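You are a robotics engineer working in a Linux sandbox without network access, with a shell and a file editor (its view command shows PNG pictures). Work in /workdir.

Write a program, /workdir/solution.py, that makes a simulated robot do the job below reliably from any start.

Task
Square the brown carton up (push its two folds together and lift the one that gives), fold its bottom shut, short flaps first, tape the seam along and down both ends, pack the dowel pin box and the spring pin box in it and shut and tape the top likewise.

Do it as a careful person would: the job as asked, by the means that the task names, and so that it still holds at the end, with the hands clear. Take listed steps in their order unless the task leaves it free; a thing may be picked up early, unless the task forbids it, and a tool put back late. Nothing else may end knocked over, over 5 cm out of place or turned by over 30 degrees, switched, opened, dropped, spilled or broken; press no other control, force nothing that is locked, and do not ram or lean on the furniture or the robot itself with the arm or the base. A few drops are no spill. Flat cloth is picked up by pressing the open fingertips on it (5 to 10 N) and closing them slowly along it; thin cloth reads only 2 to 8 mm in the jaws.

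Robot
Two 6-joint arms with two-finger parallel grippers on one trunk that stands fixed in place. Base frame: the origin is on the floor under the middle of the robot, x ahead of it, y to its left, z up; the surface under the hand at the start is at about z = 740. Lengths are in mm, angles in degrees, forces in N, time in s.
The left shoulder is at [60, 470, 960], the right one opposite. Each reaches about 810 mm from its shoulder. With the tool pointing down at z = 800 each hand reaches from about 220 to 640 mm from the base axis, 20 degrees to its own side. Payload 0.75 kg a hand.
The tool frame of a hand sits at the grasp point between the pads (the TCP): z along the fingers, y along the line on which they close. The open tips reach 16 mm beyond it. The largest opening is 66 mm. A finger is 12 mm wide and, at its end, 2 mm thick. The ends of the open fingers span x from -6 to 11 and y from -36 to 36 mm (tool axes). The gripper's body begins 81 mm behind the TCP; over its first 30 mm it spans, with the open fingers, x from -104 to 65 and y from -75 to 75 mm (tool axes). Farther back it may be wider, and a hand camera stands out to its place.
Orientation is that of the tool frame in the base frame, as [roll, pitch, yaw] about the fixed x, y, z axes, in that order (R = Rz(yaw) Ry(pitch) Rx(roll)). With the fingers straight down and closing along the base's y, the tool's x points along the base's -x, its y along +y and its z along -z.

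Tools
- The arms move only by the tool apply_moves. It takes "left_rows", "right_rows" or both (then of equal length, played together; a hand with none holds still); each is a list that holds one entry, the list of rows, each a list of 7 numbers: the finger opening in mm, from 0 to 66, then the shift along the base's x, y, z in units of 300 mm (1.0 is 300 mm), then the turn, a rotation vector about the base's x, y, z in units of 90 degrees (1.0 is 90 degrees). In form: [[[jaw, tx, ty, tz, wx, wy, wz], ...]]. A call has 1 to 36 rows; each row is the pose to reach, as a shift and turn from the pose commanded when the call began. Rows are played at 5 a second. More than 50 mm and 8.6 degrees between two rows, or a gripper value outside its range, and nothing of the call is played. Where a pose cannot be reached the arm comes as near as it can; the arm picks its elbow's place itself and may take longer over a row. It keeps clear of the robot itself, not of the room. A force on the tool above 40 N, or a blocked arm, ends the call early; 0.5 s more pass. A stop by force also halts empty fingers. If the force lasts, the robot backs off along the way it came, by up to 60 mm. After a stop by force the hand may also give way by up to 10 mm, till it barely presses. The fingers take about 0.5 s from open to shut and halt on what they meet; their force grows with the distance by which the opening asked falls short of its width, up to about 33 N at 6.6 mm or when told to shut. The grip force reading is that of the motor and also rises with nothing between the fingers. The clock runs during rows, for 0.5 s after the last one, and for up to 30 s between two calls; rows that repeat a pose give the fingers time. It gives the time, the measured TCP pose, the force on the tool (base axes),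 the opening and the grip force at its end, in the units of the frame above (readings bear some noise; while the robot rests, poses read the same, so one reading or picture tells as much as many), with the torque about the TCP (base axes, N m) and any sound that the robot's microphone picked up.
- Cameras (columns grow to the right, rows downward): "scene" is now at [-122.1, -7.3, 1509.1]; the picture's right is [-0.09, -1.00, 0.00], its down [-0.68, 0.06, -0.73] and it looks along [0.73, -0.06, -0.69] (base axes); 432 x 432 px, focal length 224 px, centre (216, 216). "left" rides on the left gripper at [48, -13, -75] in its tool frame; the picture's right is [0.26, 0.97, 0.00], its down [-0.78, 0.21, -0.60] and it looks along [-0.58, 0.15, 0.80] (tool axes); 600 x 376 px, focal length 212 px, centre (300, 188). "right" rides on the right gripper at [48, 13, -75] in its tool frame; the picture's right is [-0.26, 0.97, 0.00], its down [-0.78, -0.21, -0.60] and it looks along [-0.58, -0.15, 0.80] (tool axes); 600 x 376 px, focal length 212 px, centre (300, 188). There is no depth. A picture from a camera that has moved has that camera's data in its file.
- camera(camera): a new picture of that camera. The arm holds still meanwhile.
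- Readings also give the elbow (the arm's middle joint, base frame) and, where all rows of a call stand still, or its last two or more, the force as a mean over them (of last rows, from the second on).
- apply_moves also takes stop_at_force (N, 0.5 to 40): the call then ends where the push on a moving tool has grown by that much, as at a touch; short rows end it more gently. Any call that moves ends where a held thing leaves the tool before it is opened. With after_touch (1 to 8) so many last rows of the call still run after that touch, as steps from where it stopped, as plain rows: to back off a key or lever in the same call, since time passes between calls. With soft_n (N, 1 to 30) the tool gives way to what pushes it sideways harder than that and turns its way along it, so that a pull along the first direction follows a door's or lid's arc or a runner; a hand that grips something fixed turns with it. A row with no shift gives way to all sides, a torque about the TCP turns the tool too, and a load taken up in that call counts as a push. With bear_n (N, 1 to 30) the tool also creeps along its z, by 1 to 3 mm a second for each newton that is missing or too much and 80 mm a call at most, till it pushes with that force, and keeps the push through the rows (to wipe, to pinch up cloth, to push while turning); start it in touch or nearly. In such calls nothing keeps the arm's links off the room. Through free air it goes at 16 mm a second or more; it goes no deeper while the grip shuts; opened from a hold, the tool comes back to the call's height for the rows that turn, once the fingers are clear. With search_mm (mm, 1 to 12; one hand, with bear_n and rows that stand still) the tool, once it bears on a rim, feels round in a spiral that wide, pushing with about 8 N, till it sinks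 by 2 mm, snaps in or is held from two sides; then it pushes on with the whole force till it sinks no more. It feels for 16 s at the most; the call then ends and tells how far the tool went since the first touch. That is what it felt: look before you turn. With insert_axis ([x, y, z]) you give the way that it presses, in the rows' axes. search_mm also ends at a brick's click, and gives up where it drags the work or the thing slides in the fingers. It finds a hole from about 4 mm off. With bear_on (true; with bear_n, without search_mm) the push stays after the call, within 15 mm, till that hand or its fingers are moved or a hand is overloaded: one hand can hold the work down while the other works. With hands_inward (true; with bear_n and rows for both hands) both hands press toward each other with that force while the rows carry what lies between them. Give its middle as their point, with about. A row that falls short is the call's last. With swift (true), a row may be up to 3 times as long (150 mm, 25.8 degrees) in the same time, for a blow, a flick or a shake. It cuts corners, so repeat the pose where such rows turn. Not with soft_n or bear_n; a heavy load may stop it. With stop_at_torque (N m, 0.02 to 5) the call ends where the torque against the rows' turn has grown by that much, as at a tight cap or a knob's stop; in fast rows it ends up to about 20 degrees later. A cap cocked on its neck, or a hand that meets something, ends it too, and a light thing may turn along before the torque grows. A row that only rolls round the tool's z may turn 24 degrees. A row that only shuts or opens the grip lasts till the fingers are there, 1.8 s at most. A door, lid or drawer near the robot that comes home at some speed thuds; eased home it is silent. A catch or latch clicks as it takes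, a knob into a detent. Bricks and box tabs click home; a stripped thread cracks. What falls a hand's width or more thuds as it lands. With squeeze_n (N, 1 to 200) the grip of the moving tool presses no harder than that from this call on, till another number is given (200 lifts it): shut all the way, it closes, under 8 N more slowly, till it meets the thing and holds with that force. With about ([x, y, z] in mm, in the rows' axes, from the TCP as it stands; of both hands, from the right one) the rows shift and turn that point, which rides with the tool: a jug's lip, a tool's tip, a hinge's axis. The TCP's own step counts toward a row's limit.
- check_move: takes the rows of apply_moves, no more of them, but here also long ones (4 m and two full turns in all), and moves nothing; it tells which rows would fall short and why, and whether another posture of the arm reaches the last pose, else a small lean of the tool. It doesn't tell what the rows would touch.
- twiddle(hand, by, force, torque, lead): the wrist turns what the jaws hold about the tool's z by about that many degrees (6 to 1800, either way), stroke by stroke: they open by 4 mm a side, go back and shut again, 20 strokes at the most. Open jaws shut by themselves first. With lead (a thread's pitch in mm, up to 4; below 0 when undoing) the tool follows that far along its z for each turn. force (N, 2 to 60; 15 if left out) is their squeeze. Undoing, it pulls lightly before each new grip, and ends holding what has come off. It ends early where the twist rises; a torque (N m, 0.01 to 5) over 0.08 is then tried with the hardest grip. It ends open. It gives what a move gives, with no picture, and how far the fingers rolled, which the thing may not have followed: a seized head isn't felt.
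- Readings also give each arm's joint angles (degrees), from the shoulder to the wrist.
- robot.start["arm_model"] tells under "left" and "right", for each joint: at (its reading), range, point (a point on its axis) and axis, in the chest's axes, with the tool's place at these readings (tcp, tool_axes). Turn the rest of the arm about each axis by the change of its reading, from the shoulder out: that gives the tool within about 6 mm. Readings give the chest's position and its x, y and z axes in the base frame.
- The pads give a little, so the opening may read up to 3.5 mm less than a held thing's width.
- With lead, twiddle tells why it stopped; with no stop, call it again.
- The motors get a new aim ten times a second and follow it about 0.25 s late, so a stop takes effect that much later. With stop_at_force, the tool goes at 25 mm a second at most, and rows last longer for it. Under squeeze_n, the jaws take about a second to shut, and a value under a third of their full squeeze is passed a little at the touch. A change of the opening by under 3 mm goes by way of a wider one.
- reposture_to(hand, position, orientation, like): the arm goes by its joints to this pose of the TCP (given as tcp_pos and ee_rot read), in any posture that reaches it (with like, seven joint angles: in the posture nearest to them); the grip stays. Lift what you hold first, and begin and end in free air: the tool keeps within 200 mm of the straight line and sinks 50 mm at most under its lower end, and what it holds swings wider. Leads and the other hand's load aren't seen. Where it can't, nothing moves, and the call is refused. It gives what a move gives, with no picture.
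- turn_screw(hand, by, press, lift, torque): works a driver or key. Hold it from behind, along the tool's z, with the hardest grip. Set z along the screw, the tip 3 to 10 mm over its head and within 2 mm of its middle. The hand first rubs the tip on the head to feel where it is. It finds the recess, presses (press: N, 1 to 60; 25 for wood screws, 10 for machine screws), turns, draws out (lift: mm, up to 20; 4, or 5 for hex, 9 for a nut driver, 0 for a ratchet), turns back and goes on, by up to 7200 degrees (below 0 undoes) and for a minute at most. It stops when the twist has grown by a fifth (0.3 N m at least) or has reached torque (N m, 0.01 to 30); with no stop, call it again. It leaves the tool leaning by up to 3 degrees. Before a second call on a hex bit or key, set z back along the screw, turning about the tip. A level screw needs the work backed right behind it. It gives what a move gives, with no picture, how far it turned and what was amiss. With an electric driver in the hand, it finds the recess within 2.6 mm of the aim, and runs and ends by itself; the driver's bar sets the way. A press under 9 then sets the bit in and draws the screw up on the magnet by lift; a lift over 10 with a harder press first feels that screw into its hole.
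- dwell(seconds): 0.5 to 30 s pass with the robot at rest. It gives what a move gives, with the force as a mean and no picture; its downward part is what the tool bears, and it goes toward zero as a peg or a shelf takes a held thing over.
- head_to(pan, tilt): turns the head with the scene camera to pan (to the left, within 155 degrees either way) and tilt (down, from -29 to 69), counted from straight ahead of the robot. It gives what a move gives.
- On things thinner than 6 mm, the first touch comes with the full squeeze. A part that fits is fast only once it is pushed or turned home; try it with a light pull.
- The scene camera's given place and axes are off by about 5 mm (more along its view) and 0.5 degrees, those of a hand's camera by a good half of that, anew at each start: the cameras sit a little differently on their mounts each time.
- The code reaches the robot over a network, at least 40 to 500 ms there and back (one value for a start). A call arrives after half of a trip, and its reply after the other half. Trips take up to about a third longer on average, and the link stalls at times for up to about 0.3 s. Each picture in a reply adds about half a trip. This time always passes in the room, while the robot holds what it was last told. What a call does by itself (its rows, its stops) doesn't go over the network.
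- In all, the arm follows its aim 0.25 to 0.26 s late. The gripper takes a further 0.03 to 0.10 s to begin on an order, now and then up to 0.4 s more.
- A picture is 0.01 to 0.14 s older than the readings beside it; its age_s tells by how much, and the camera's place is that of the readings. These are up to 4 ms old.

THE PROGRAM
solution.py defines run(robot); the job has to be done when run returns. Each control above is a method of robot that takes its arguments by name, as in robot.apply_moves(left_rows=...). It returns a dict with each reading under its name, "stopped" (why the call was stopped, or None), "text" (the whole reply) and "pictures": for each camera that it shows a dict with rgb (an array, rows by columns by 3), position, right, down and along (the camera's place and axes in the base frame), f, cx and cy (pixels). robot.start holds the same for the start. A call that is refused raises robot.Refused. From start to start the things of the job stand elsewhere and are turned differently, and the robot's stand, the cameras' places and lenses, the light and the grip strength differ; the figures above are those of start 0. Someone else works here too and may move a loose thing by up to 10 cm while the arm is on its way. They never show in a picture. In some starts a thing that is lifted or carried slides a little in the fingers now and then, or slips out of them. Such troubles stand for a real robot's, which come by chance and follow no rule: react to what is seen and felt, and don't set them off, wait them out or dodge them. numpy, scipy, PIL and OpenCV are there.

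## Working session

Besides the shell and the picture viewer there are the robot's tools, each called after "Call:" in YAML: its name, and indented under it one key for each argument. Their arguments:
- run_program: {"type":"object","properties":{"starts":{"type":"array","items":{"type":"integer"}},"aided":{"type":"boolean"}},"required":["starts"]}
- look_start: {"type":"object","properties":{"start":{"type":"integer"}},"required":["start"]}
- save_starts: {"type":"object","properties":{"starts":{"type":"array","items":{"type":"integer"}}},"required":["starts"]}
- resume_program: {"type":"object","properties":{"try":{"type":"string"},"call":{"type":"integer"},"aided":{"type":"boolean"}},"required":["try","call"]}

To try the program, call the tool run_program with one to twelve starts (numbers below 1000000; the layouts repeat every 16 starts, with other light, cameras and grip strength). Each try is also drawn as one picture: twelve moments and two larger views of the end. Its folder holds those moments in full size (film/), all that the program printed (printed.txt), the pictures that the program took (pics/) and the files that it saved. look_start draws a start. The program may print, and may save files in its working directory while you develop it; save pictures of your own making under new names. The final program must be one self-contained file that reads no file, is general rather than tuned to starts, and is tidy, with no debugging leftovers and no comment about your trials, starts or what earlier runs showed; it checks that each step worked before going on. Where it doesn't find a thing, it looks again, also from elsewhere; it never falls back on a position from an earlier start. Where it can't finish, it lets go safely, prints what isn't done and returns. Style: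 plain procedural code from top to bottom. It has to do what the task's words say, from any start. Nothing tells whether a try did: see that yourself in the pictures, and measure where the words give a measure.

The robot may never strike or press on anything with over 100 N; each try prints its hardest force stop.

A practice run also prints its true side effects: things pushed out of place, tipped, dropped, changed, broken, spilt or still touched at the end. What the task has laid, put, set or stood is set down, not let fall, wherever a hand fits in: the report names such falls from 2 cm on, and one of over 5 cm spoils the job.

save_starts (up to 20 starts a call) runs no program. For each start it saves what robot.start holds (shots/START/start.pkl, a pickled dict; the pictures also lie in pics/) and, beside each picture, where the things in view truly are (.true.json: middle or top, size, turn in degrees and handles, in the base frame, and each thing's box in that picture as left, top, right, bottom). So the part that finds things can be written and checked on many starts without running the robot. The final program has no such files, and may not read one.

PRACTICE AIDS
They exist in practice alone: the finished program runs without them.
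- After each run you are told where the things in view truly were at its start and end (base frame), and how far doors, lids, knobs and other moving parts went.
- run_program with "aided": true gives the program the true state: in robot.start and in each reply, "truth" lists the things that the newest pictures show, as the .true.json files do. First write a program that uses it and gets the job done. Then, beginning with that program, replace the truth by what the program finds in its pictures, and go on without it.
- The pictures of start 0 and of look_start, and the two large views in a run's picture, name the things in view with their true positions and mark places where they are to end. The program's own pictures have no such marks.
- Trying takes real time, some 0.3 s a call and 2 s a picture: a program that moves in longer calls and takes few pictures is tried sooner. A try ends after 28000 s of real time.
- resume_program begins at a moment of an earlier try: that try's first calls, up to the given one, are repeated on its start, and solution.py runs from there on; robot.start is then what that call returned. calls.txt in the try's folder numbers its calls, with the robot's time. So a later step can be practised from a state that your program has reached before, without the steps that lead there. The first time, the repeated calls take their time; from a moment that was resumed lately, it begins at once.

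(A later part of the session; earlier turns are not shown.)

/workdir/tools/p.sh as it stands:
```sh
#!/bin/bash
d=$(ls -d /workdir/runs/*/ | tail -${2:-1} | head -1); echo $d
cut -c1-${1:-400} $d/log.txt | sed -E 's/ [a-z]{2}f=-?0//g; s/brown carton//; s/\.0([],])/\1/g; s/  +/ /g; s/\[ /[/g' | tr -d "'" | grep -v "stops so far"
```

```bash
cd /workdir; cat exp/job.py
```

```text
# ---------------------------------------------------------------- hands

PARK = vec(20, 0, 88)
TABLE = 740
HALF_LONG, HALF_WIDE, HALF_HIGH, FLAP = 101.75, 71.75, 50.5, 71
SHORT_HINGE, TOP = 46.5, 52.3
HEIGHTS = {-1: TABLE + HALF_HIGH + FLAP, 0: TABLE + 73.5, 1: TABLE + 55}
FLAT_TOP, BOX_TOP = TABLE + 10, TABLE + 34


def stance(x, y, course, up):
    """The carton's pose on the table: open top down (-1), lying with an open end toward the robot (0) or top up (1)."""
    a = heading(course)
    c = up * Z if up else np.cross(Z, a)
    return vec(x, y, HEIGHTS[up]), np.column_stack([a, np.cross(c, a), c])


def fingertips(point, along, closing):
    R = frame(along, closing)
    return point - 16 * R[:, 2], R


def tip_of(hand):
    p, R = felt(hand)
    return p + 16 * R[:, 2]


def raised(pose, height):
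    return pose[0] + height * Z, pose[1]


def reachable(hand, pose, flip=False, need=8, most=60):
    """The pose, leaning about the fingertips toward the shoulder as far as the arm's reach asks."""
    across, tip = np.cross(Z, SHOULDER[hand] - pose[0]), pose[0] + 16 * pose[1][:, 2]
    options = [turn(across, lean) @ pose[1] for lean in range(0, most + 1, 2)]
    return max(((tip - 16 * R[:, 2], R) for R in options), key=lambda o: min(slack(solve(hand, *o, flip=flip)), need))


def hover(hand, pose, flip=False, height=1010):
    return reachable(hand, raised(pose, max(height - pose[0][2], 0)), flip)


def parked(q):
    return np.r_[PARK, q[3:]]


def park(*hands):
    """Lift the hands and take them out of the way and out of the picture."""
    hands = hands or HANDS
    move(**{h: hover(h, goal_of(h), arms[h]["q"][4] < 0) for h in hands})
    sweep({h: parked(arms[h]["q"]) for h in hands})


def come_over(poses, flip=False, height=1010):
    """From where they are parked, bring the hands over these poses."""
    ends = {h: posture(h, hover(h, pose, flip, height), flip) for h, pose in poses.items()}
    for h, q in ends.items():
        repose(h, parked(q))
    sweep(ends)


def touch_down(*hands):
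    """Go on lowering the hands till they meet something; the heights at which their tips then read."""
    free = list(hands)
    for _ in range(8):
        before = {h: tip_of(h)[2] for h in free}
        shift(**{h: -3.5 * Z for h in free})
        free = [h for h in free if before[h] - tip_of(h)[2] > 1.4 or lag(h)[2] > -3]
        if not free:
            return {h: tip_of(h)[2] for h in hands}
    raise Trouble("the fingers found nothing to touch")


# ---------------------------------------------------------------- squaring up

def slide_flat(start, end):
    """Press open fingers on the flat carton and slide it toward a place, as far as one hand reaches."""
    best = (1,)
    for hand, offset, roll in product(HANDS, (0, -50, 50), (90, 270)):
        route = []
        for t in np.linspace(0, 1, 11):
            p, R = between(start, end, t)
            pose = fingertips(p + R @ vec(0, offset, 0), -Z, R @ heading(roll))
            if room(hand, [raised(pose, 60), *route, pose]) < 6:
                break
            route.append(pose)
        if len(route) - abs(offset) / 100 > best[0]:
            best = len(route) - abs(offset) / 100, hand, route
    if len(best) == 1:
        raise Trouble("the flat carton is out of reach")
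    _, hand, route = best
    jaws(**{hand: 66}, wait=0)
    come_over({hand: route[0]})
    move(**{hand: raised(route[0], 20)})
    move(**{hand: route[0]}, step=6)
    press(**{hand: -7 * Z})
    move(**{hand: route[1:]}, step=10, turn_step=3)
    st(f'slid {len(route)}',[hand]) #d
    press(**{hand: 0 * Z}, rows=2)
    shift(**{hand: 40 * Z}, step=10)
    park(hand)


def square_up(flat):
    """Push the two folds together, lift the right one, and fold the tube past square so that it stays square."""
    u, v = flat[1][:, 0], flat[1][:, 1]
    fold = vec(*flat[0][:2], 0) + 170 * v
    level = {h: TABLE for h in HANDS}

    def poke(hand, across, height, lean):
        along = -Z * cos(lean) - SIDE[hand] * v * sin(lean)
        return fingertips(fold + across * v + (level[hand] + height) * Z, along, np.cross(u, along))

    def left(opened, gap=0):
        t = np.clip((opened - 35) / 40, 0, 1)
        return poke("left", gap + 1 + 3 * t, 14 * t, 37 + 15 * t)

    def right(opened, gap=0):
        lean = np.interp(opened, [40, 80, 135], [37, 45, 28])
        return poke("right", -201 - gap - 140 * cos(opened), np.interp(opened, [20, 80], [140, 145]) * sin(opened), lean)

    def thrust(opened):
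        diagonal = unit(v * (200 + 140 * cos(opened)) - Z * 140 * sin(opened))
        return np.interp(opened, [15, 40, 100], [20, 10, 7]) * diagonal - 5 * Z * (opened > 105)

    def open_to(*angles):
        for opened in angles:
            force = thrust(opened)
            move(left(opened), right(opened), step=6, turn_step=3, pushes={"left": -(force @ v) * v, "right": force})

    jaws(0, 0, wait=0)
    wide = {"left": left(0, 16), "right": right(0, 16)}
    come_over(wide)
    move(**{h: [raised(p, 30), raised(p, 5)] for h, p in wide.items()}, step=20)
    level.update(touch_down(*HANDS))
    move(left(0, 16), right(2, 16))
    settle(*HANDS)
    move(left(0), right(2), step=4)
    press(-20 * v, 20 * v)
    st(f'push {I(level.values())}') #d
    span = np.linalg.norm(tip_of("left") - tip_of("right"))
    open_to(9, 16, 25, 35)
    print('   span',round(span),round(np.linalg.norm(tip_of("left") - tip_of("right"))),wall()) #d
    open_to(47, 60, 75, 90, 105)
    st(f'arc wall {wall()}') #d
    press(right=thrust(106), rows=2)
    move([raised(left(105, 16), 40), raised(left(105, 65), 70)], step=12, pushes={"left": 0 * Z})
    for opened in (115, 123, 129, 133, 137, 141):
        if not move(right=right(opened), step=6, pushes={"right": thrust(opened)}) or (opened > 125 and lag("right") @ v > 3):
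            break
    st(f'arc {opened} wall {wall()} h {tip_of("right")[2]-level["right"]:.0f}',['right']) #d
    call("dwell", seconds=4)
    for opened in (125, 110, 95):
        move(right=right(opened), step=8, pushes={"right": thrust(opened) * (opened - 95) / 40})
    move(right=raised(right(90, 25), 25), step=10)
    park()


# ---------------------------------------------------------------- turning the carton

def clamp(hand, pose, line, tilt, spot, squeeze):
    """Open fingertips on an end wall, closing along a line and at a spot given in the carton's axes."""
    p, R = pose
    out, closing = SIDE[hand] * R[:, 0], R @ line
    up = np.cross(out, closing)
    up *= np.sign(up[2])
    along = -out * cos(tilt) - up * sin(tilt)
    side = np.sign(np.cross(along, closing)[2])
    return fingertips(p + R @ spot + out * (103.5 - squeeze), along, side * closing)


def carry(start, end, lift, line, tilt, spot, squeeze, flip=False, jaw=66):
    """Take the carton between both hands from one pose to another."""
    parts = steps(start, end, 40, 9)
    path = [start, raised(start, lift)]
    path += [raised(between(start, end, t), lift * (1 + 0.7 * sin(180 * t))) for t in np.arange(1, parts + 1) / parts]
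    path += [raised(end, min(lift, 10)), raised(end, 1)]

    def both(pose, depth):
        return {h: clamp(h, pose, line, tilt, spot, depth) for h in HANDS}

    print('   room', [round(room(h, [both(p, 0)[h] for p in path], flip)) for h in HANDS]) #d
    jaws(jaw, jaw, wait=0)
    come_over(both(start, -25), flip)
    move(**both(start, -25))
    settle(*HANDS)
    for k, pose in enumerate(path):
        move(**both(pose, squeeze), step=12 if 0 < k < len(path) - 1 else 6, turn_step=4)
        dbg_carry(k,pose,len(path)) #d
        a = pose[1][:, 0]
        lags = {h: lag(h) for h in HANDS}
        preload = np.mean([-SIDE[h] * (lags[h] + arms[h]["trim"]) @ a for h in HANDS])
        gap = (lags["left"] - lags["right"]) @ a / 2
        if tip_of("left") @ a - tip_of("right") @ a < 190: raise Trouble('LOST') #d
        for h in HANDS:
            arms[h]["trim"] = arms[h]["trim"] + 0.6 * (lags[h] + SIDE[h] * (preload - squeeze - gap) * a)
    move(**both(end, 0), step=4)
    for h in HANDS:
        arms[h]["trim"] = np.zeros(3)
    move(**both(end, -25), step=5)
    park()


def slew(start, end, squeeze=4):
    carry(start, end, 6, Y, 62, start[1].T @ (25 * Z), squeeze)


def lay_down(start, end):
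    """A quarter turn of the taped carton that brings its open top toward the robot."""
    top = unit(end[1].T @ Z + start[1].T @ Z)
    carry(start, end, 30, np.cross(X, top), 38, 10 * Z + end[1].T @ (5 * Z), 9, flip=True, jaw=24)


def stand_up(start, end):
    """Pinch the upper flap of the lying carton's near end and raise that end, the far edge sliding on the table."""
    courses = [bearing(pose[1][:, 0]) for pose in (start, end)]
    far = end[0][2] - TABLE
    edges = [vec(*pose[0][:2], TABLE) + d * heading(course - 90) for pose, course, d in zip((start, end), courses, (far, -73.5))]

    def pinch(tipped, tilt, sign, depth=28):
        t = np.clip((tipped - 15) / 65, 0, 1)
        a = heading(courses[0] + t * (courses[1] - courses[0]))
        ahead = np.cross(a, Z)
        edge = edges[0] + t * (edges[1] - edges[0]) + (3 - 5 * t + 8 * sin(180 * t)) * Z
        hinge = edge + turn(a, tipped) @ (145 * Z - (far + HALF_HIGH) * ahead)
        R = turn(a, tilt)
        return fingertips(hinge - (FLAP - depth) * R @ ahead, R @ (ahead * cos(20) + a * sin(20)), sign * R @ Z)

    def route(sign):
        p, R = pinch(0, 25, sign)
        astride = p + vec(0, 0, -22), R
        return [(astride[0] - 60 * np.cross(start[1][:, 0], Z), R), astride,
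                *[pinch(tipped, max(25, 8 + 0.94 * tipped), sign) for tipped in range(10, 91, 10)]]

    flip, way = max(((flip, route(sign)) for sign in (1, -1) for flip in (False, True)), key=lambda o: room("right", o[1], o[0]))
    print('   room',flip,[round(room('right',route(s),f)) for s in(1,-1) for f in(0,1)],I(solve('right',*way[0],flip=flip)),I(solve('right',*way[-1],flip=flip))) #d
    jaws(right=66, wait=0)
    come_over({"right": way[0]}, flip)
    move(right=way[0], step=20)
    settle("right")
    move(right=way[1:3], step=8)
    st('hook',['right']); cs() #d
    jaws(right=0, wait=4)
    st('shut',['right']); cs() #d
    for pose in way[3:]:
        move(right=pose, step=12, turn_step=4)
        if pose is way[5] or pose is way[-2]: st('',['right']); cs() #d
    st('end',['right']); cs() #d
    jaws(right=40)
    shift(right=-50 * way[-1][1][:, 2], step=12)
    park("right")


# ---------------------------------------------------------------- flaps

def fold_short_flaps(pose):
    """Push both short flaps in, then pinch each against its wall so that it springs back to about level."""
    a = pose[1][:, 0]

    def place(hand, radius, fold, lean, opening=66):
        out = SIDE[hand] * a
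        tip = pose[0] + out * (HALF_LONG - radius * sin(fold)) + Z * (SHORT_HINGE + radius * cos(fold)) + 8 * np.cross(a, Z)
        p, R = fingertips(tip, -Z * cos(lean) - out * sin(lean), a)
        return p + SIDE[hand] * R[:, 1] * opening / 2, R

    def both(*way):
        return {h: [place(h, *w) for w in way] for h in HANDS}

    jaws(66, 66, wait=0)
    come_over({h: place(h, 62, -24, 32) for h in HANDS}, height=pose[0][2] + 160)
    move(**both((62, -24, 32)), step=15)
    settle(*HANDS)
    move(**both((58, -8, 32), (52, 5, 32), (47, 20, 30), (42, 45, 25), (38, 70, 20), (36, 90, 15), (36, 115, 12), (38, 130, 10)), step=5)
    st('short'); cs() #d
    for opening, fold in ((45, 132), (32, 138), (24, 147), (18, 156), (12, 164), (9, 167)):
        for h in HANDS:
            arms[h]["jaw"] = opening
        move(**both((27 / -cos(fold), fold, 8, opening)), step=5, hold=2)
    jaws(9, 9, wait=4)
    call("dwell", seconds=3)
    st('pinch'); cs() #d
    jaws(24, 24, wait=2)
    for h in HANDS:
        arms[h]["jaw"] = 66
    move(**both((38, 130, 10)), step=8)
    move(**both((30, 90, 10), (90, 10, 20)), step=12)
    park()


def long_flap_pose(hand, pose, radius, fold, lean):
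    """Shut fingertips on a long flap that is folded inward by so many degrees."""
    a = pose[1][:, 0]
    out = SIDE[hand] * np.cross(Z, a)
    along = -Z - out * np.tan(np.radians(lean)) - 0.7 * SIDE[hand] * a
    tip = pose[0] + out * (HALF_WIDE - radius * sin(fold)) + Z * (HALF_HIGH + radius * cos(fold))
    return fingertips(tip, along, np.cross(along, -out))


def fold_long_flaps(pose):
    def both(*way):
        return {h: [long_flap_pose(h, pose, *w) for w in way] for h in HANDS}

    jaws(0, 0, wait=0)
    come_over({h: r[0] for h, r in both((62, -24, 25)).items()}, height=pose[0][2] + 160)
    move(**both((62, -24, 25)), step=15)
    settle(*HANDS)
    move(**both((58, -8, 25), (54, 5, 25), (51, 20, 25), (49, 32, 24)), step=5)
    st('long'); cs() #d
    move(**both((47, 45, 22), (45, 70, 20), (44, 90, 20), (44, 100, 20)), step=5)
    call("dwell", seconds=2)
    st('long'); cs() #d
    move(**both((50, 60, 20), (110, 10, 20)), step=12)
    park()


def spread_long_flaps(pose):
    """Bend the long top flaps outward, the near one far, so that a hand fits into the carton."""
    def both(*way):
        return {"left": [long_flap_pose("left", pose, *w) for w in way],
                "right": [long_flap_pose("right", pose, r, max(fold, -45), 5) for r, fold, _ in way]}

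    jaws(0, 0, wait=0)
    come_over({h: r[0] for h, r in both((62, 25, 5)).items()})
    move(**both((62, 25, 5)))
    settle(*HANDS)
    move(**both((56, 5, 5), (54, -10, 5), (52, -20, 5), (50, -32, 5), (50, -45, 3), (50, -58, 3), (50, -70, 0), (50, -85, 0),
                (50, -100, 0), (50, -112, 0)), step=6)
    call("dwell", seconds=3)
    move(**both((50, -85, 0), (50, -60, 3), (52, -30, 3), (55, -5, 5), (90, 5, 5)), step=8)
    park()


def raise_long_flaps(pose):
    """Bring the spread long flaps back upright, coming from under their edges."""
    def both(*way):
        return {"left": [long_flap_pose("left", pose, *w) for w in way],
                "right": [long_flap_pose("right", pose, min(r, 62), max(fold, -42), min(lean, 35)) for r, fold, lean in way]}

    jaws(0, 0, wait=0)
    come_over({h: r[0] for h, r in both((88, -85, 45)).items()})
    move(**both((88, -85, 45)))
    settle(*HANDS)
    for w in ((66, -88, 45), (60, -75, 45), (58, -60, 45), (58, -42, 40), (58, -24, 30)):
        move(**both(w), step=6)
        st(str(w)); cs() #d


# ---------------------------------------------------------------- tape

GUN_LOAD = 0.5, vec(55, -5, 55)
GUN_HOLD = vec(130, 19, 135), frame(vec(sin(46), 0, -cos(46)), -Y).T


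def gun_pose(carton, along, height, pitch, aside=0, hold=GUN_HOLD):
    """The left hand's pose that has the roller at a place of the seam's frame, the handle leading and raised by pitch."""
    t = carton[1][:, 0]
    left = np.cross(Z, t)
    R = np.column_stack([-cos(pitch) * t - sin(pitch) * Z, cos(pitch) * Z - sin(pitch) * t, left]) @ hold[1].T
    return carton[0] + along * t + aside * left + (TOP + height) * Z - R @ hold[0], R


def bar_pose(carton, aside, height, along=60, lean=58):
    """The right hand's shut fingers laid across the seam."""
    t = carton[1][:, 0]
    left = np.cross(Z, t)
    d = left * sin(lean) - Z * cos(lean)
    return fingertips(carton[0] + along * t + aside * left + (TOP + height) * Z, d, np.cross(t, d))


def brace_pose(carton, along, height, aside=0):
    """The right hand's open fingers against the near end wall, on both sides of the tape."""
    t = carton[1][:, 0]
    left = np.cross(Z, t)
    return fingertips(carton[0] + along * t + aside * left + (TOP + height) * Z, t * sin(25) - Z * cos(25), left)


def taping_place(up, gun):
    """Where both hands reach the whole seam best, with room beside the carton to take up the tape gun."""
    def worth(pose):
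        left = [gun_pose(pose, *w) for w in ((-120, 105, 60, 60), (-145, 50, 65), (-135, -55, 90), (-90, 24, 80), (0, -8, 60),
                                             (128, -8, 36), (128, 0, 8), (100, -45, 8), (110, -45, 75), (150, 20, 65))]
        right = room("right", [bar_pose(pose, 35, 80), bar_pose(pose, 15, -6)]), room("right", [brace_pose(pose, -125, -25)])
        return min(room("left", left), *right)

    y = min(-35, gun[0][1] - 212)
    best = max((stance(x, y, course, up) for x in (325, 338, 350) for course in range(36, 53, 2)), key=worth)
    print('   taping place',I(best[0]),round(bearing(best[1][:,0])),round(worth(best))) #d
    return best


def handle_pose(gun, tilt=0):
    return gun[0] + gun[1] @ vec(50, 0, -7), gun[1] @ frame(vec(sin(tilt), 0, -cos(tilt)), -Y)


def take_gun(gun):
    grip = handle_pose(gun)
    jaws(52, wait=0)
    come_over({"left": grip})
    move([raised(grip, 80), raised(grip, 40)])
    settle("left")
    move(grip, step=10)
    jaws(0, wait=5)
    st('gun',['left']) #d
    arms["left"]["load"] = GUN_LOAD
    move(raised(grip, 170), step=10, hold=5, squeeze_n=18)
    print('   lifted',reading('left','opening'),reading('left','grip_force'),hang_true()) #d
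    move(reachable("left", raised(grip, 330)), step=15, hold=3, squeeze_n=200)
    print('   lifted',reading('left','opening'),reading('left','grip_force'),hang_true()) #d
    repose("left", arms["left"]["q"])


def put_gun(gun):
    down = raised(handle_pose(gun, 20), 4)
    swing(reachable("left", raised(handle_pose(gun, 25), 280)))
    move(raised(handle_pose(gun, 25), 90), step=15)
    settle("left")
    move(down, step=6)
    arms["left"]["load"] = 0, np.zeros(3)
    jaws(wait=1, left=0)
    jaws(50)
    move(raised(handle_pose(gun), 120))
    park("left")


def tape_seam(carton):
    """Lay one strip up the near end, along the seam and down the far end, and cut it."""
    t = carton[1][:, 0]
    axes = np.array([t, np.cross(Z, t), Z])
    trim, hold = np.zeros(3), GUN_HOLD

    def roll(*way, step=6, turn_step=2):
        move([gun_pose(carton, s + trim[0], z + trim[2], pitch, trim[1] + sum(aside), hold) for s, z, pitch, *aside in way],
             step=step, turn_step=turn_step)
        gs(carton,str(way[-1]),hold) #d

    def behind():
        """How far the roller stays behind its goal, along the seam, aside and upward."""
        (p, R), (p_felt, R_felt) = goal_of("left"), felt("left")
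        return axes @ (p + R @ hold[0] - p_felt - R_felt @ hold[0])

    def lean_on(wanted, *place):
        """Move the goal along the seam till the roller bears on an end wall with the wanted give."""
        for _ in range(4):
            roll(place)
            if abs(wanted - behind()[0]) < 3:
                return
            trim[0] += np.clip(wanted - behind()[0], -10, 10)

    roll((0, 110, 60, 200), (-120, 105, 60, 60), step=25, turn_step=5)
    settle("left")
    pic('scene','wait'); call('dwell',seconds=.5); hold=see_hold() #d
    jaws(right=0, wait=0)
    come_over({"right": bar_pose(carton, 35, 80)}, height=0)
    settle("right")
    move(right=[bar_pose(carton, *w) for w in ((35, 50), (30, 30), (22, 15), (15, 0), (15, -6))], step=6)
    st('bar',['right']); cs() #d
    roll((-145, 50, 65), (-145, 0, 80), (-138, -55, 90), step=15, turn_step=4)
    pic('scene','near'); call('dwell',seconds=.5); hold=see_hold() #d
    lean_on(23, -90, -55, 90)
    trim[0] -= 5
    roll((-85, -35, 88), (-85, -15, 85))
    roll((-88, 5, 82), (-90, 24, 80))
    roll((-82, 18, 78), (-76, -8, 75))
    roll((-45, -8, 70), (-10, -8, 62))
    move(right=[bar_pose(carton, 15, 25, 70), bar_pose(carton, -55, 55, 60, 52), bar_pose(carton, -130, 70, 20, 35)])
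    cs() #d
    roll((20, -8, 55), (60, -8, 48))
    arms["right"]["jaw"] = 66
    swing(right=brace_pose(carton, -135, 60, -130))
    move(right=[brace_pose(carton, -135, 60), brace_pose(carton, -125, -25)])
    settle("right")
    move(right=brace_pose(carton, -107, -25), step=6)
    st('brace',['right']); cs() #d
    roll((90, -8, 44), (105, -8, 41))
    on_top = behind()[2]
    for s in range(111, 150, 6):
        roll((s, -8, 38))
        if behind()[2] > on_top + 8:
            break
    trim[0] += s - 126
    roll((124, 0, 8), turn_step=3)
    lean_on(-11, 106, -3, 8)
    roll((106, -15, 8))
    lean_on(-13, 104, -28, 8)
    roll((104, -42, 8))
    roll((110, -45, 12), (114, -45, 55), (112, -45, 78), step=5, turn_step=3)
    roll((140, -40, 75), (160, 20, 65), (100, 110, 60, 200), step=20, turn_step=5)
    move(right=[brace_pose(carton, -125, -20), brace_pose(carton, -140, 80)])
    park("right")


# ---------------------------------------------------------------- packing

def rake(hand, start, end):
    """Press the fingertips on a box's top and draw it from one place to another."""
    point = start + 8 * unit(start - end)
    tangent = np.cross(Z, point - SHOULDER[hand])
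    down = raised(reachable(hand, fingertips(point + 25 * Z, -Z, tangent), need=6), -25)
    jaws(**{hand: 18}, wait=0)
    come_over({hand: down})
    move(**{hand: [raised(down, 40), raised(down, 5)]}, step=20)
    move(**{hand: raised(down, -2)}, step=6)
    press(**{hand: -9 * Z})
    move(**{hand: (down[0] - 2 * Z + (end - start) * 1.1,)}, step=10)
    st('raked',[hand]) #d
    press(**{hand: 0 * Z}, rows=2)
    shift(**{hand: 40 * Z + lag(hand) * [-1, -1, 0]}, step=10)
    park(hand)


def box_grip(hand, top, back):
    """Fingers straight down astride a box, the hand's bulky side toward back."""
    return reachable(hand, fingertips(top + 4 * back - 15 * Z, -Z, np.cross(Z, back)), need=5, most=12)


def pack(hand, box, carton, slot):
    top, e = box[0], box[1][:, 0]
    grip = box_grip(hand, top, e * np.sign(e @ (top - carton[0])))
    jaws(**{hand: 66}, wait=0)
    come_over({hand: grip}, height=980)
    move(**{hand: [raised(grip, 70), raised(grip, 35)]})
    settle(hand)
    pic(hand,'pre') #d
    move(**{hand: grip}, step=8)
    jaws(**{hand: 0}, wait=4)
    st('shut',[hand]); tr('dowel pin box','spring pin box') #d
    arms[hand]["load"] = 0.2, 16 * Z
    move(**{hand: [raised(grip, 60), hover(hand, grip, height=990)]}, step=15)
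    a = carton[1][:, 0]

    def over(offset, height):
        return raised(box_grip(hand, vec(*carton[0][:2], BOX_TOP + 10) + slot * offset * a, np.cross(Z, a)), height)

    swing(**{hand: hover(hand, over(30, 0), height=990)})
    move(**{hand: reachable(hand, over(30, 125), need=5)}, step=15)
    settle(hand)
    st('enter',[hand]); tr('dowel pin box','spring pin box'); cs(); pic(hand,'enter') #d
    for w in ((30, 70), (30, 35), (30, 12), (26, 5), (26, -2)):
        move(**{hand: over(*w)}, step=8)
        st(str(w),[hand]); tr('dowel pin box','spring pin box'); cs() #d
    arms[hand]["load"] = 0, np.zeros(3)
    jaws(**{hand: 51}, wait=3)
    move(**{hand: reachable(hand, over(26, 125), need=5)}, step=12)
    park(hand)
    tr('dowel pin box','spring pin box'); cs() #d
```

```bash
cd /workdir; cat exp/m1.py exp/dev.py exp/steps.py; cat tools/b.sh tools/q.sh
```

```text
def stage(k,name):
    if V.get('stage',0)>k or k>STOP: return False
    V['stage']=k; mark(); print(f'== {k} {name} @{S.call}'); return True
STOP=99
def main():
    if RESUME: look('resume')
    if stage(0,'slide'):
        call('head_to',pan=5,tilt=52); park(); look('start'); V['gun']=gun=true_gun()
        spot=vec(345,min(gun[0][1]-180,50)-170,FLAT_TOP),np.eye(3)
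        for _ in range(3):
            f=true_flat(); print(I(f[0]),round(bearing(f[1][:,0])))
            if np.abs(f[0]-spot[0]).max()<15 and angle(f[1])<8: break
            slide_flat(f,spot); look('flat')
    gun=V['gun']; y=min(-10,gun[0][1]-240)
    if stage(1,'square'): square_up(true_flat()); look('tube')
    if stage(2,'down'): stand_up(true_stance(),stance(345,min(y,-30),90,-1)); look('down')
    if stage(3,'short'): fold_short_flaps(true_stance()); look('short')
    if stage(4,'long'): fold_long_flaps(true_stance()); look('long')
    if stage(5,'slew'): slew(true_stance(),taping_place(-1,gun)); look('slewed')
    if stage(6,'tape'): take_gun(true_gun()); tape_seam(true_stance()); put_gun(gun); look('taped'); tr('red tape gun')
    if stage(7,'slew'): slew(true_stance(),stance(345,y-40,90,-1)); look('back')
    if stage(8,'lie'): lay_down(true_stance(),stance(365,y-40,90,0)); look('lying')
    if stage(9,'up'): stand_up(true_stance(),stance(338,y,90,1)); look('up')
    if stage(10,'spread'): spread_long_flaps(true_stance()); look('spread')
    for k,n in enumerate(('dowel','spring')):
        if stage(11+k,n):
            h='left' if true_box(n)[0][1]>0 else 'right'
            for _ in range(3):
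                b=true_box(n); print(I(b[0]))
                if np.linalg.norm((b[0]-SHOULDER[h])[:2])<600: break
                rake(h,b[0],vec(515,SIDE[h]*110,BOX_TOP)); look()
            pack(h,true_box(n),true_stance(),1-2*k); look('packed')
    if stage(13,'short'): fold_short_flaps(true_stance()); look('short')
    if stage(14,'long'): raise_long_flaps(true_stance()); park(); look('raised')
    if stage(15,'end'): pass
import pickle, os, copy
np.set_printoptions(precision=1, suppress=True, linewidth=200)
class S: pass
_LOG=open('log.txt','w') if __name__!='offline' else None
if _LOG:
    def print(*a): _LOG.write(' '.join(str(x) for x in a)+'\n'); _LOG.flush()
V={}
def I(v): return '('+','.join(str(int(round(x))) for x in v)+')'
def upd(r):
    if 'truth' in r:
        new={t['name'].replace('brown carton ',''):t for t in r['truth']}; anyc=any('carton' in t['name'] for t in new.values())
        S.truth={**{k:t for k,t in S.truth.items() if not(anyc and 'carton' in t['name'])},**new}
def mark(): S.hist[S.call]=copy.deepcopy((arms,V))
_call=call; _play=play
def call(name,**a):
    r=_call(name,**a); S.call+=1; upd(r); mark()
    S.reads[S.call]=dict({k:v for k,v in r.items() if k not in('pictures','truth','text')},truth=S.truth)
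    odd=[f'{k}: {v}' for k,v in r.items() if not k.startswith(('left_','right_','left joints','right joints','chest','head','time','truth','pictures','text','stop','taken'))]
    if odd: print('   '+' '.join(o[:110] for o in odd if 'stops so far' not in o).replace('heard: ','~'))
    if r.get('stopped'): print(f'   [{S.call}] STOP',r['stopped'][:90])
    return r
def play(*a,**k):
    ok=_play(*a,**k); mark(); return ok
def pic(c,tag=None):
    P=call('camera',camera=c)['pictures'][c]
    if tag: cv2.imwrite(f'{len(S.rec):02d}_{tag}_{c}.png',P['rgb'][:,:,::-1])
    S.rec.append(dict(tag=tag,cam=c,pic=P,truth=S.truth,last={k:v for k,v in state['reading'].items() if k not in('pictures','truth','text')}))
    return P
def st(tag='',hands=HANDS):
    s=f"[{S.call}] {tag}:"
    for h in hands:
        p,R=pose_of(h); o=float(reading(h,'opening'))
        s+=f" {h[0].upper()} {I(p)} d{I(p-goal_of(h)[0])} F{I(reading(h,'force'))}"+(f" o{o}" if abs(o-arms[h]['jaw'])>1 else '')
    print(s)
def cart():
    T=S.truth; th=[T[n]['now'] if n!='back wall' else 180-T[n]['now'] for n in('left wall','right wall','back wall') if n in T]
    th=np.mean(th) if th else 90; d=vec(-cos(th),sin(th),0); n=vec(sin(th),cos(th),0)
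    L0,R0=vec(100,0,0),vec(-100,0,0)
    W={'front':vec(0,-1.75,0),'right':R0+70*d-1.75*n,'left':L0+70*d+1.75*n,'back':140*d+vec(0,1.75,0)}
    P={'right':R0,'back':R0+140*d,'left':L0+140*d}; M=[];O=[]
    for w,c in W.items():
        k='brown carton' if w=='front' else w+' wall'
        if k in T:
            M.append(c);O.append(T[k]['centre'])
            if w in P: M.append(P[w]);O.append(T[k]['pivot'])
        for e,s in(('top',1),('bottom',-1)):
            k=f'{w} {e} flap'
            if k in T: M.append(c+Z*s*(50.5 if w in('front','back') else 46.5));O.append(T[k]['pivot'])
    if len(M)<3 or np.linalg.matrix_rank(np.array(M)-np.mean(M,0),tol=1)<2:
        t=T['brown carton']; a=heading(t['yaw']+180); p=vec(*t['centre']); print('     (front wall only)',t)
        up=0 if p[2]<760 else 1 if p[2]<830 else -1
        c=up*Z if up else np.cross(a,Z); R=np.column_stack([a,np.cross(c,a),c]); return p+71.75*R[:,1]*(1 if up==0 else V.get('fs',1)),R,th
    M=np.array(M);O=np.array(O,float)
    R=Rotation.align_vectors(O-O.mean(0),M-M.mean(0))[0].as_matrix()
    return O.mean(0)+R@(70*d-M.mean(0)),R,th
def cs(tag=''):
    try: p,R,th=cart()
    except Exception: print('     no carton'); return
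    fl=' '.join(''.join(w[0] for w in n.split()[:2])+f"={t['now']:.0f}" for n,t in sorted(S.truth.items()) if 'flap' in n and abs(t['now'])>1.5)
    print(f'     {tag} C{I(p)} a{I(100*R[:,0])} c{I(100*R[:,2])} th{th:.0f} {fl}')
def tr(*names):
    print('      ',' '.join(f"{n[-7:]}:"+I(t.get('centre',t.get('top')))+''.join(f" {k}{t[k]:.0f}" for k in('yaw','tilt') if k in t) for n,t in S.truth.items() if n in names))
def run(robot):
    S.hist={}; S.reads={}; S.call=0; S.rec=[]; S.truth={}
    state['robot']=robot; state['reading']=robot.start; upd(robot.start)
    if RESUME:
        S.call=RESUME[1]; f=f'/workdir/{RESUME[0]}/state.pkl'
        if os.path.exists(f): S.hist=pickle.load(open(f,'rb'))
    saved=S.hist.get(S.call)
    if 'left_tcp_pos' not in robot.start: call('dwell',seconds=0.5)
    if saved and len(saved)==2:
        for h in HANDS: arms[h].update(saved[0][h])
        V.update(saved[1])
    else:
        for h in HANDS:
            adopt(h); arms[h]['jaw']=float(np.clip(reading(h,'opening'),0,66))
    try: main()
    except Exception:
        import traceback; print('EXC',' | '.join(f'{f.name}:{f.line[:60]}' for f in traceback.extract_tb(__import__('sys').exc_info()[2])[-3:]),traceback.format_exc().splitlines()[-1])
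    finally:
        mark(); pickle.dump(S.rec,open('rec.pkl','wb')); pickle.dump(S.hist,open('state.pkl','wb')); pickle.dump(S.reads,open('reads.pkl','wb'))
def cam_axes(h):
    s=SIDE[h]; C=np.array([[0.26*s,0.97,0],[-0.78,0.21*s,-0.60],[-0.58,0.15*s,0.80]]).T
    U,_,W=np.linalg.svd(C); return vec(48,-13*s,-75),U@W
def viewpose(h,eye,target,down,up=25):
    c,C=cam_axes(h); W=frame(target-eye,down)@rx(-up); R=W@C.T
    return eye-R@c,R

def best_view(h,eye,tg,up=22):
    d=unit(tg-eye); e=unit(np.cross(d,[0.3,0.2,1]))
    return max((viewpose(h,eye,tg,turn(d,k)@e,up) for k in range(0,360,15)),key=lambda P:min(room(h,[P]),25)+0.3*min(P[0][2]-820,40))
def gun_true():
    g=S.truth.get('red tape gun')
    if not g or 'handles' not in g: return None
    C=np.array(g['centre'],float); H=np.array(g['handles'][0],float); gy=-pose_of('left')[1][:,1]
    gx=unit(C-H-20*gy); G0=np.column_stack([gx,unit(gy-gx*(gx@gy)),unit(np.cross(gx,gy))])
    f=lambda w:(lambda G:np.r_[G@vec(93,20,0)-(C-H),(np.degrees(np.arccos(G[2,2]))-g['tilt'])*2,5*(G[:,1]-gy)])(matrix(w)@G0)
    G=matrix(least_squares(f,np.zeros(3)).x)@G0
    return H+G@vec(236,-26,0),G
def true_pose():
    p,R,th=cart(); R=R if R[0,0]+R[1,0]>0 else R@rz(180)
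    return p,R
def true_stance():
    p,R=true_pose(); return stance(p[0],p[1],bearing(R[:,0]),int(round(R[2,2])))
def true_flat():
    t=S.truth['inside']; R=rz(t['yaw']+90); return vec(*t['top'][:2],750)+R@vec(45,-70,0),R
def wall(): return S.truth['left wall']['now']
def gs(carton,tag,hold):
    r=gun_true(); p,R=felt('left'); t=carton[1][:,0]; A=np.array([t,np.cross(Z,t),Z]); c=cart()[0]+TOP*Z
    ro,G=r
    print(f"[{S.call}] {tag} felt{I(A@(p+R@hold[0]-carton[0]-TOP*Z))} true{I(A@(ro-c))} al{np.degrees(np.arctan2(-G[2,0],-G[:,0]@t)):.0f} gz{I(np.degrees([G[:,2]@t,G[2,2]]))}")
def true_gun():
    g=S.truth['red tape gun']; R=rz(g['yaw']-2); return vec(*g['handles'][0]),R
def true_box(n):
    t=S.truth[n+' pin box']; return vec(*t['centre'][:2],BOX_TOP),rz(t['yaw'])
def look(tag=None):
    pic('scene',tag); call('dwell',seconds=.5); cs(tag or '')

def dbg_carry(k,pose,n):
    p,R,th=cart(); R=R if R[:,0]@pose[1][:,0]>0 else R@rz(180); a=pose[1][:,0]
    F=(reading('left','force')-reading('right','force'))@a/2
    S.line=(S.line if k else '   ')+f" [{k} F{F:.0f} g{(tip_of('left')-tip_of('right'))@a:.0f} th{th:.0f} w{I(np.degrees(rotvec(R@pose[1].T)))}]"*(k%3==0 or k==n-1)
    if k==n-1 or (tip_of('left')-tip_of('right'))@a<190: print(S.line,I(p-pose[0]))

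def hang_true():
    ro,G=gun_true(); p,R=felt('left'); return I(R.T@(ro-p))+I(np.degrees(rotvec(R.T@G@GUN_HOLD[1].T)))
def see_hold():
    ro,G=gun_true(); p,R=felt('left'); print('   hold',hang_true()); return R.T@(ro-p),R.T@G
#!/bin/bash
# build: b.sh eN [try call]
cd /workdir
if [ -n "$2" ]; then R="('$2',$3)"; else R=None; fi
(cat exp/core.py; echo "RESUME=$R"; cat exp/dev.py exp/steps.py exp/job.py exp/$1.py) > solution.py
python -m py_compile solution.py
#!/bin/bash
# compact log: q.sh [run index from end] [from-stage] [to-stage]
tools/p.sh 400 ${1:-1} | awk -v a=${2:-0} -v b=${3:-99} '/^== /{k=$2} (k>=a&&k<=b)||NR==1' | tr '\n' ' ' | sed -E 's/(\[[0-9]+\] |== )/\n\1/g; s/  +/ /g; s/ th9[01]//g; s/ c\(0,0,-?100\)//g; s/ (lb|rb|fb|bb)=90//g; s/ tilt0//g; s/pin box://g'; echo
```

```bash
cd /workdir; cat tools/ctx.py; cat tools/layouts.py; python tools/layouts.py | cut -c1-200; tools/q.sh 1 6 6 | cut -c1-220 | head -40; nproc
```

```text
import sys
__name__='offline'
exec(open('/workdir/exp/core.py').read()); RESUME=None
exec(open('/workdir/exp/dev.py').read()); exec(open('/workdir/exp/steps.py').read()); exec(open('/workdir/exp/job.py').read())
def load(run,call=None):
    h=pickle.load(open(f'/workdir/runs/{run}/state.pkl','rb')); k=call or max(h)
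    for x in HANDS: arms[x].update(h[k][0][x])
    V.update(h[k][1]); return k
import json,glob,numpy as np
for s in range(16):
    T={}
    for f in glob.glob(f'shots/{s}/pics/*.true.json'):
        for t in json.load(open(f))['things']: T[t['name']]=t
    g=next((t for n,t in T.items() if 'tape gun' in n),dict(name='none tape gun',centre=[0,0],yaw=0)); i=T['brown carton inside']; th=i['yaw']+90; u=np.array([np.cos(np.radians(th)),np.sin(np.radians(th))]); v=np.array([-u[1],u[0]])
    c=np.array(i['top'][:2])+45*u-70*v
    r=f"{s:2d} {g['name'][:-9]} {g['centre'][0]:.0f},{g['centre'][1]:.0f} y{g['yaw']:.0f} flat {c[0]:.0f},{c[1]:.0f} th{th:.0f}"
    for n in('dowel','spring'):
        b=T.get(n+' pin box')
        if b:
            p=np.array(b['centre'][:2]); d=min(np.linalg.norm(p-[60,470*k]) for k in(1,-1)); k=1 if p[1]>0 else -1
            be=np.degrees(np.arctan2(p[1]-470*k,p[0]-60))
            r+=f" | {n[0]} {p[0]:.0f},{p[1]:.0f} yaw{b['yaw']:.0f} d{d:.0f} rel{(b['yaw']-be+90)%180-90:.0f}"
    print(r,[ (n,t['centre'][:2]) for n,t in T.items() if not any(w in n for w in('carton','pin box','tape gun')) and 'centre' in t and t['centre'][1]>-480])
 0 red 415,239 y2 flat 388,-109 th-11 | d 597,88 yaw96 d659 rel-49 | s 580,-133 yaw153 d620 rel-60 []
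 1 red 415,139 y2 flat 377,-110 th0 | d 626,-119 yaw172 d666 rel-40 | s 625,-216 yaw-158 d619 rel-2 []
 2 none 0,0 y0 flat 341,-13 th-8 | d 593,161 yaw121 d616 rel-29 | s 483,-173 yaw66 d517 rel31 []
 3 red 410,440 y2 flat 432,183 th29 | d 632,224 yaw175 d623 rel18 | s 548,-23 yaw112 d662 rel70 [('short sleeve', [562.0, -448.0]), ('feed roller', [502.0, -392.0])]
 4 red 415,289 y2 flat 377,40 th0 | d 615,125 yaw81 d653 rel-67 | s 554,-173 yaw53 d576 rel22 []
 5 red 415,239 y2 flat 377,-10 th0 | d 586,10 yaw-95 d699 rel-54 | s 627,-136 yaw40 d658 rel9 []
 6 red 415,239 y2 flat 381,-104 th28 | d 590,51 yaw-166 d676 rel52 | s 637,-62 yaw-169 d707 rel-24 []
 7 red 415,339 y2 flat 317,29 th-1 | d 618,151 yaw77 d643 rel-73 | s 618,-65 yaw-155 d689 rel-11 []
 8 none 0,0 y0 flat 384,-75 th10 | d 594,82 yaw-163 d660 rel53 | s 585,-167 yaw-99 d606 rel51 []
 9 red 465,339 y2 flat 411,32 th-13 | d 655,101 yaw-58 d700 rel-26 | s 597,-150 yaw-152 d625 rel-3 []
10 red 430,336 y0 flat 399,-1 th11 | d 638,197 yaw149 d639 rel-6 | s 631,62 yaw-71 d702 rel-35 [('bronze bush', [502.0, -436.0])]
11 red 422,395 y4 flat 399,38 th-1 | d 597,185 yaw27 d608 rel55 | s 570,-1 yaw-54 d693 rel83 [('feed roller', [562.0, -392.0])]
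12 red 415,439 y2 flat 380,157 th18 | d 608,69 yaw130 d679 rel-14 | s 575,235 yaw94 d566 rel-61 [('bronze bush', [502.0, -336.0]), ('feed roller', [562.0, -392.0])]
13 red 425,292 y2 flat 324,-11 th-12 | d 599,84 yaw-143 d663 rel73 | s 577,-148 yaw90 d609 rel58 []
14 red 428,344 y1 flat 394,86 th-9 | d 625,68 yaw-4 d693 rel31 | s 610,-81 yaw18 d674 rel-17 []
15 red 452,336 y-1 flat 419,88 th34 | d 588,194 yaw-9 d596 rel19 | s 557,-144 yaw173 d594 rel-40 []
/workdir/runs/074_start0/ 
== 6 tape @135 
[143] gun: L (371,221,762) d(-1,2,0) F(-2,-1,10) o22.3 lifted 21.6 17.9 (143,44,129)(-2,0,3) lifted 21.5 32.5 (143,48,127)(-5,0,2) 
[148] (-120, 105, 60, 60) felt(-120,57,106) true(-125,60,104) al60 gz(0,-4) hold (135,15,136)(1,-3,1) 
[155] bar: R (360,15,931) d(-6,8,15) F(7,8,16) C(334,-44,861) a(66,75,0) th87 bb=85 fb=89 lb=97 rb=99 
[156] (-138, -55, 90) felt(-138,0,-55) true(-131,13,-56) al91 gz(-1,1) hold (140,21,134)(-1,-2,-1) 
[159] STOP stopped in row 3 (left hand): the force on the tool passed its limit at 40 N (the readings 
[159] (-90, -55, 90) felt(-118,10,-97) true(-117,19,-97) al93 gz(-2,4) 
[160] STOP stopped in row 4 (left hand): the force on the tool passed its limit at 40 N (the readings 
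[160] (-90, -55, 90) felt(-118,9,-103) true(-115,15,-102) al94 gz(0,4) 
[161] STOP stopped in row 4 (left hand): the force on the tool passed its limit at 40 N (the readings 
[161] (-90, -55, 90) felt(-117,11,-113) true(-116,14,-113) al93 gz(3,4) 
[162] STOP stopped in row 4 (left hand): the force on the tool passed its limit at 40 N (the readings 
[162] (-90, -55, 90) felt(-116,12,-118) true(-115,15,-118) al94 gz(0,4) 
[163] STOP stopped in row 4 (left hand): the force on the tool passed its limit at 40 N (the readings 
[163] (-85, -15, 85) felt(-116,11,-125) true(-115,18,-124) al94 gz(-1,5) 
[164] STOP stopped in row 4 (left hand): the force on the tool passed its limit at 40 N (the readings 
[164] (-90, 24, 80) felt(-115,12,-129) true(-116,17,-129) al93 gz(0,5) 
[165] STOP stopped in row 4 (left hand): the force on the tool passed its limit at 40 N (the readings 
[165] (-76, -8, 75) felt(-115,12,-134) true(-114,19,-133) al93 gz(-1,6) 
[166] STOP stopped in row 4 (left hand): the force on the tool passed its limit at 40 N (the readings 
[166] (-10, -8, 62) felt(-114,12,-141) true(-114,14,-141) al92 gz(4,6) C(334,-42,861) a(66,75,0) th87 bb=50 fb=52 lb=97 rb=99 
[168] STOP stopped in row 3 (left hand): the force on the tool passed its limit at 40 N (the readings 
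[168] (60, -8, 48) felt(-105,9,-152) true(-114,12,-152) al93 gz(2,6) right hand out of reach, approached as far as the arm can: row 3 (row 3: the arm would meet the other arm; sho 
[170] STOP stopped in row 4 (right hand): the force on the tool passed its limit at 40 N (the reading 
[171] STOP stopped in row 8 (right hand): the force on the tool passed its limit at 40 N (the reading 
[171] brace: R (339,-226,1009) d(0,0,0) F(0,-2,-2) C(339,-36,861) a(66,76,0) th87 bb=50 fb=52 lb=97 rb=99 
[172] STOP stopped in row 4 (left hand): the force on the tool passed its limit at 40 N (the readings 
[172] (105, -8, 41) felt(-99,16,-155) true(-113,23,-154) al92 gz(-1,7) 
[173] STOP stopped in row 3 (left hand): the force on the tool passed its limit at 40 N (the readings 
[173] (111, -8, 38) felt(-97,17,-159) true(-113,28,-158) al91 gz(-6,8) 
[174] STOP stopped in row 4 (left hand): the force on the tool passed its limit at 40 N (the readings 
[174] (117, -8, 38) felt(-95,15,-160) true(-116,25,-160) al90 gz(-4,8) 
[176] (123, -8, 38) felt(155,-10,12) true(-110,-37,16) al37 gz(-2,-4) 
[177] (129, -8, 38) felt(160,-10,12) true(-109,-40,16) al36 gz(-2,-4) 
[178] (135, -8, 38) felt(164,-9,13) true(-105,-41,16) al37 gz(-2,-4) 
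[179] (141, -8, 38) felt(172,-9,13) true(-101,-43,17) al37 gz(-2,-4) 
[180] (147, -8, 38) felt(177,-8,13) true(-99,-45,16) al37 gz(-2,-4) 
[181] (124, 0, 8) felt(175,-10,26) true(-109,-45,27) al7 gz(-4,-4) 
[182] (106, -3, 8) felt(160,-10,20) true(-113,-41,20) al7 gz(-4,-4) 
2
```

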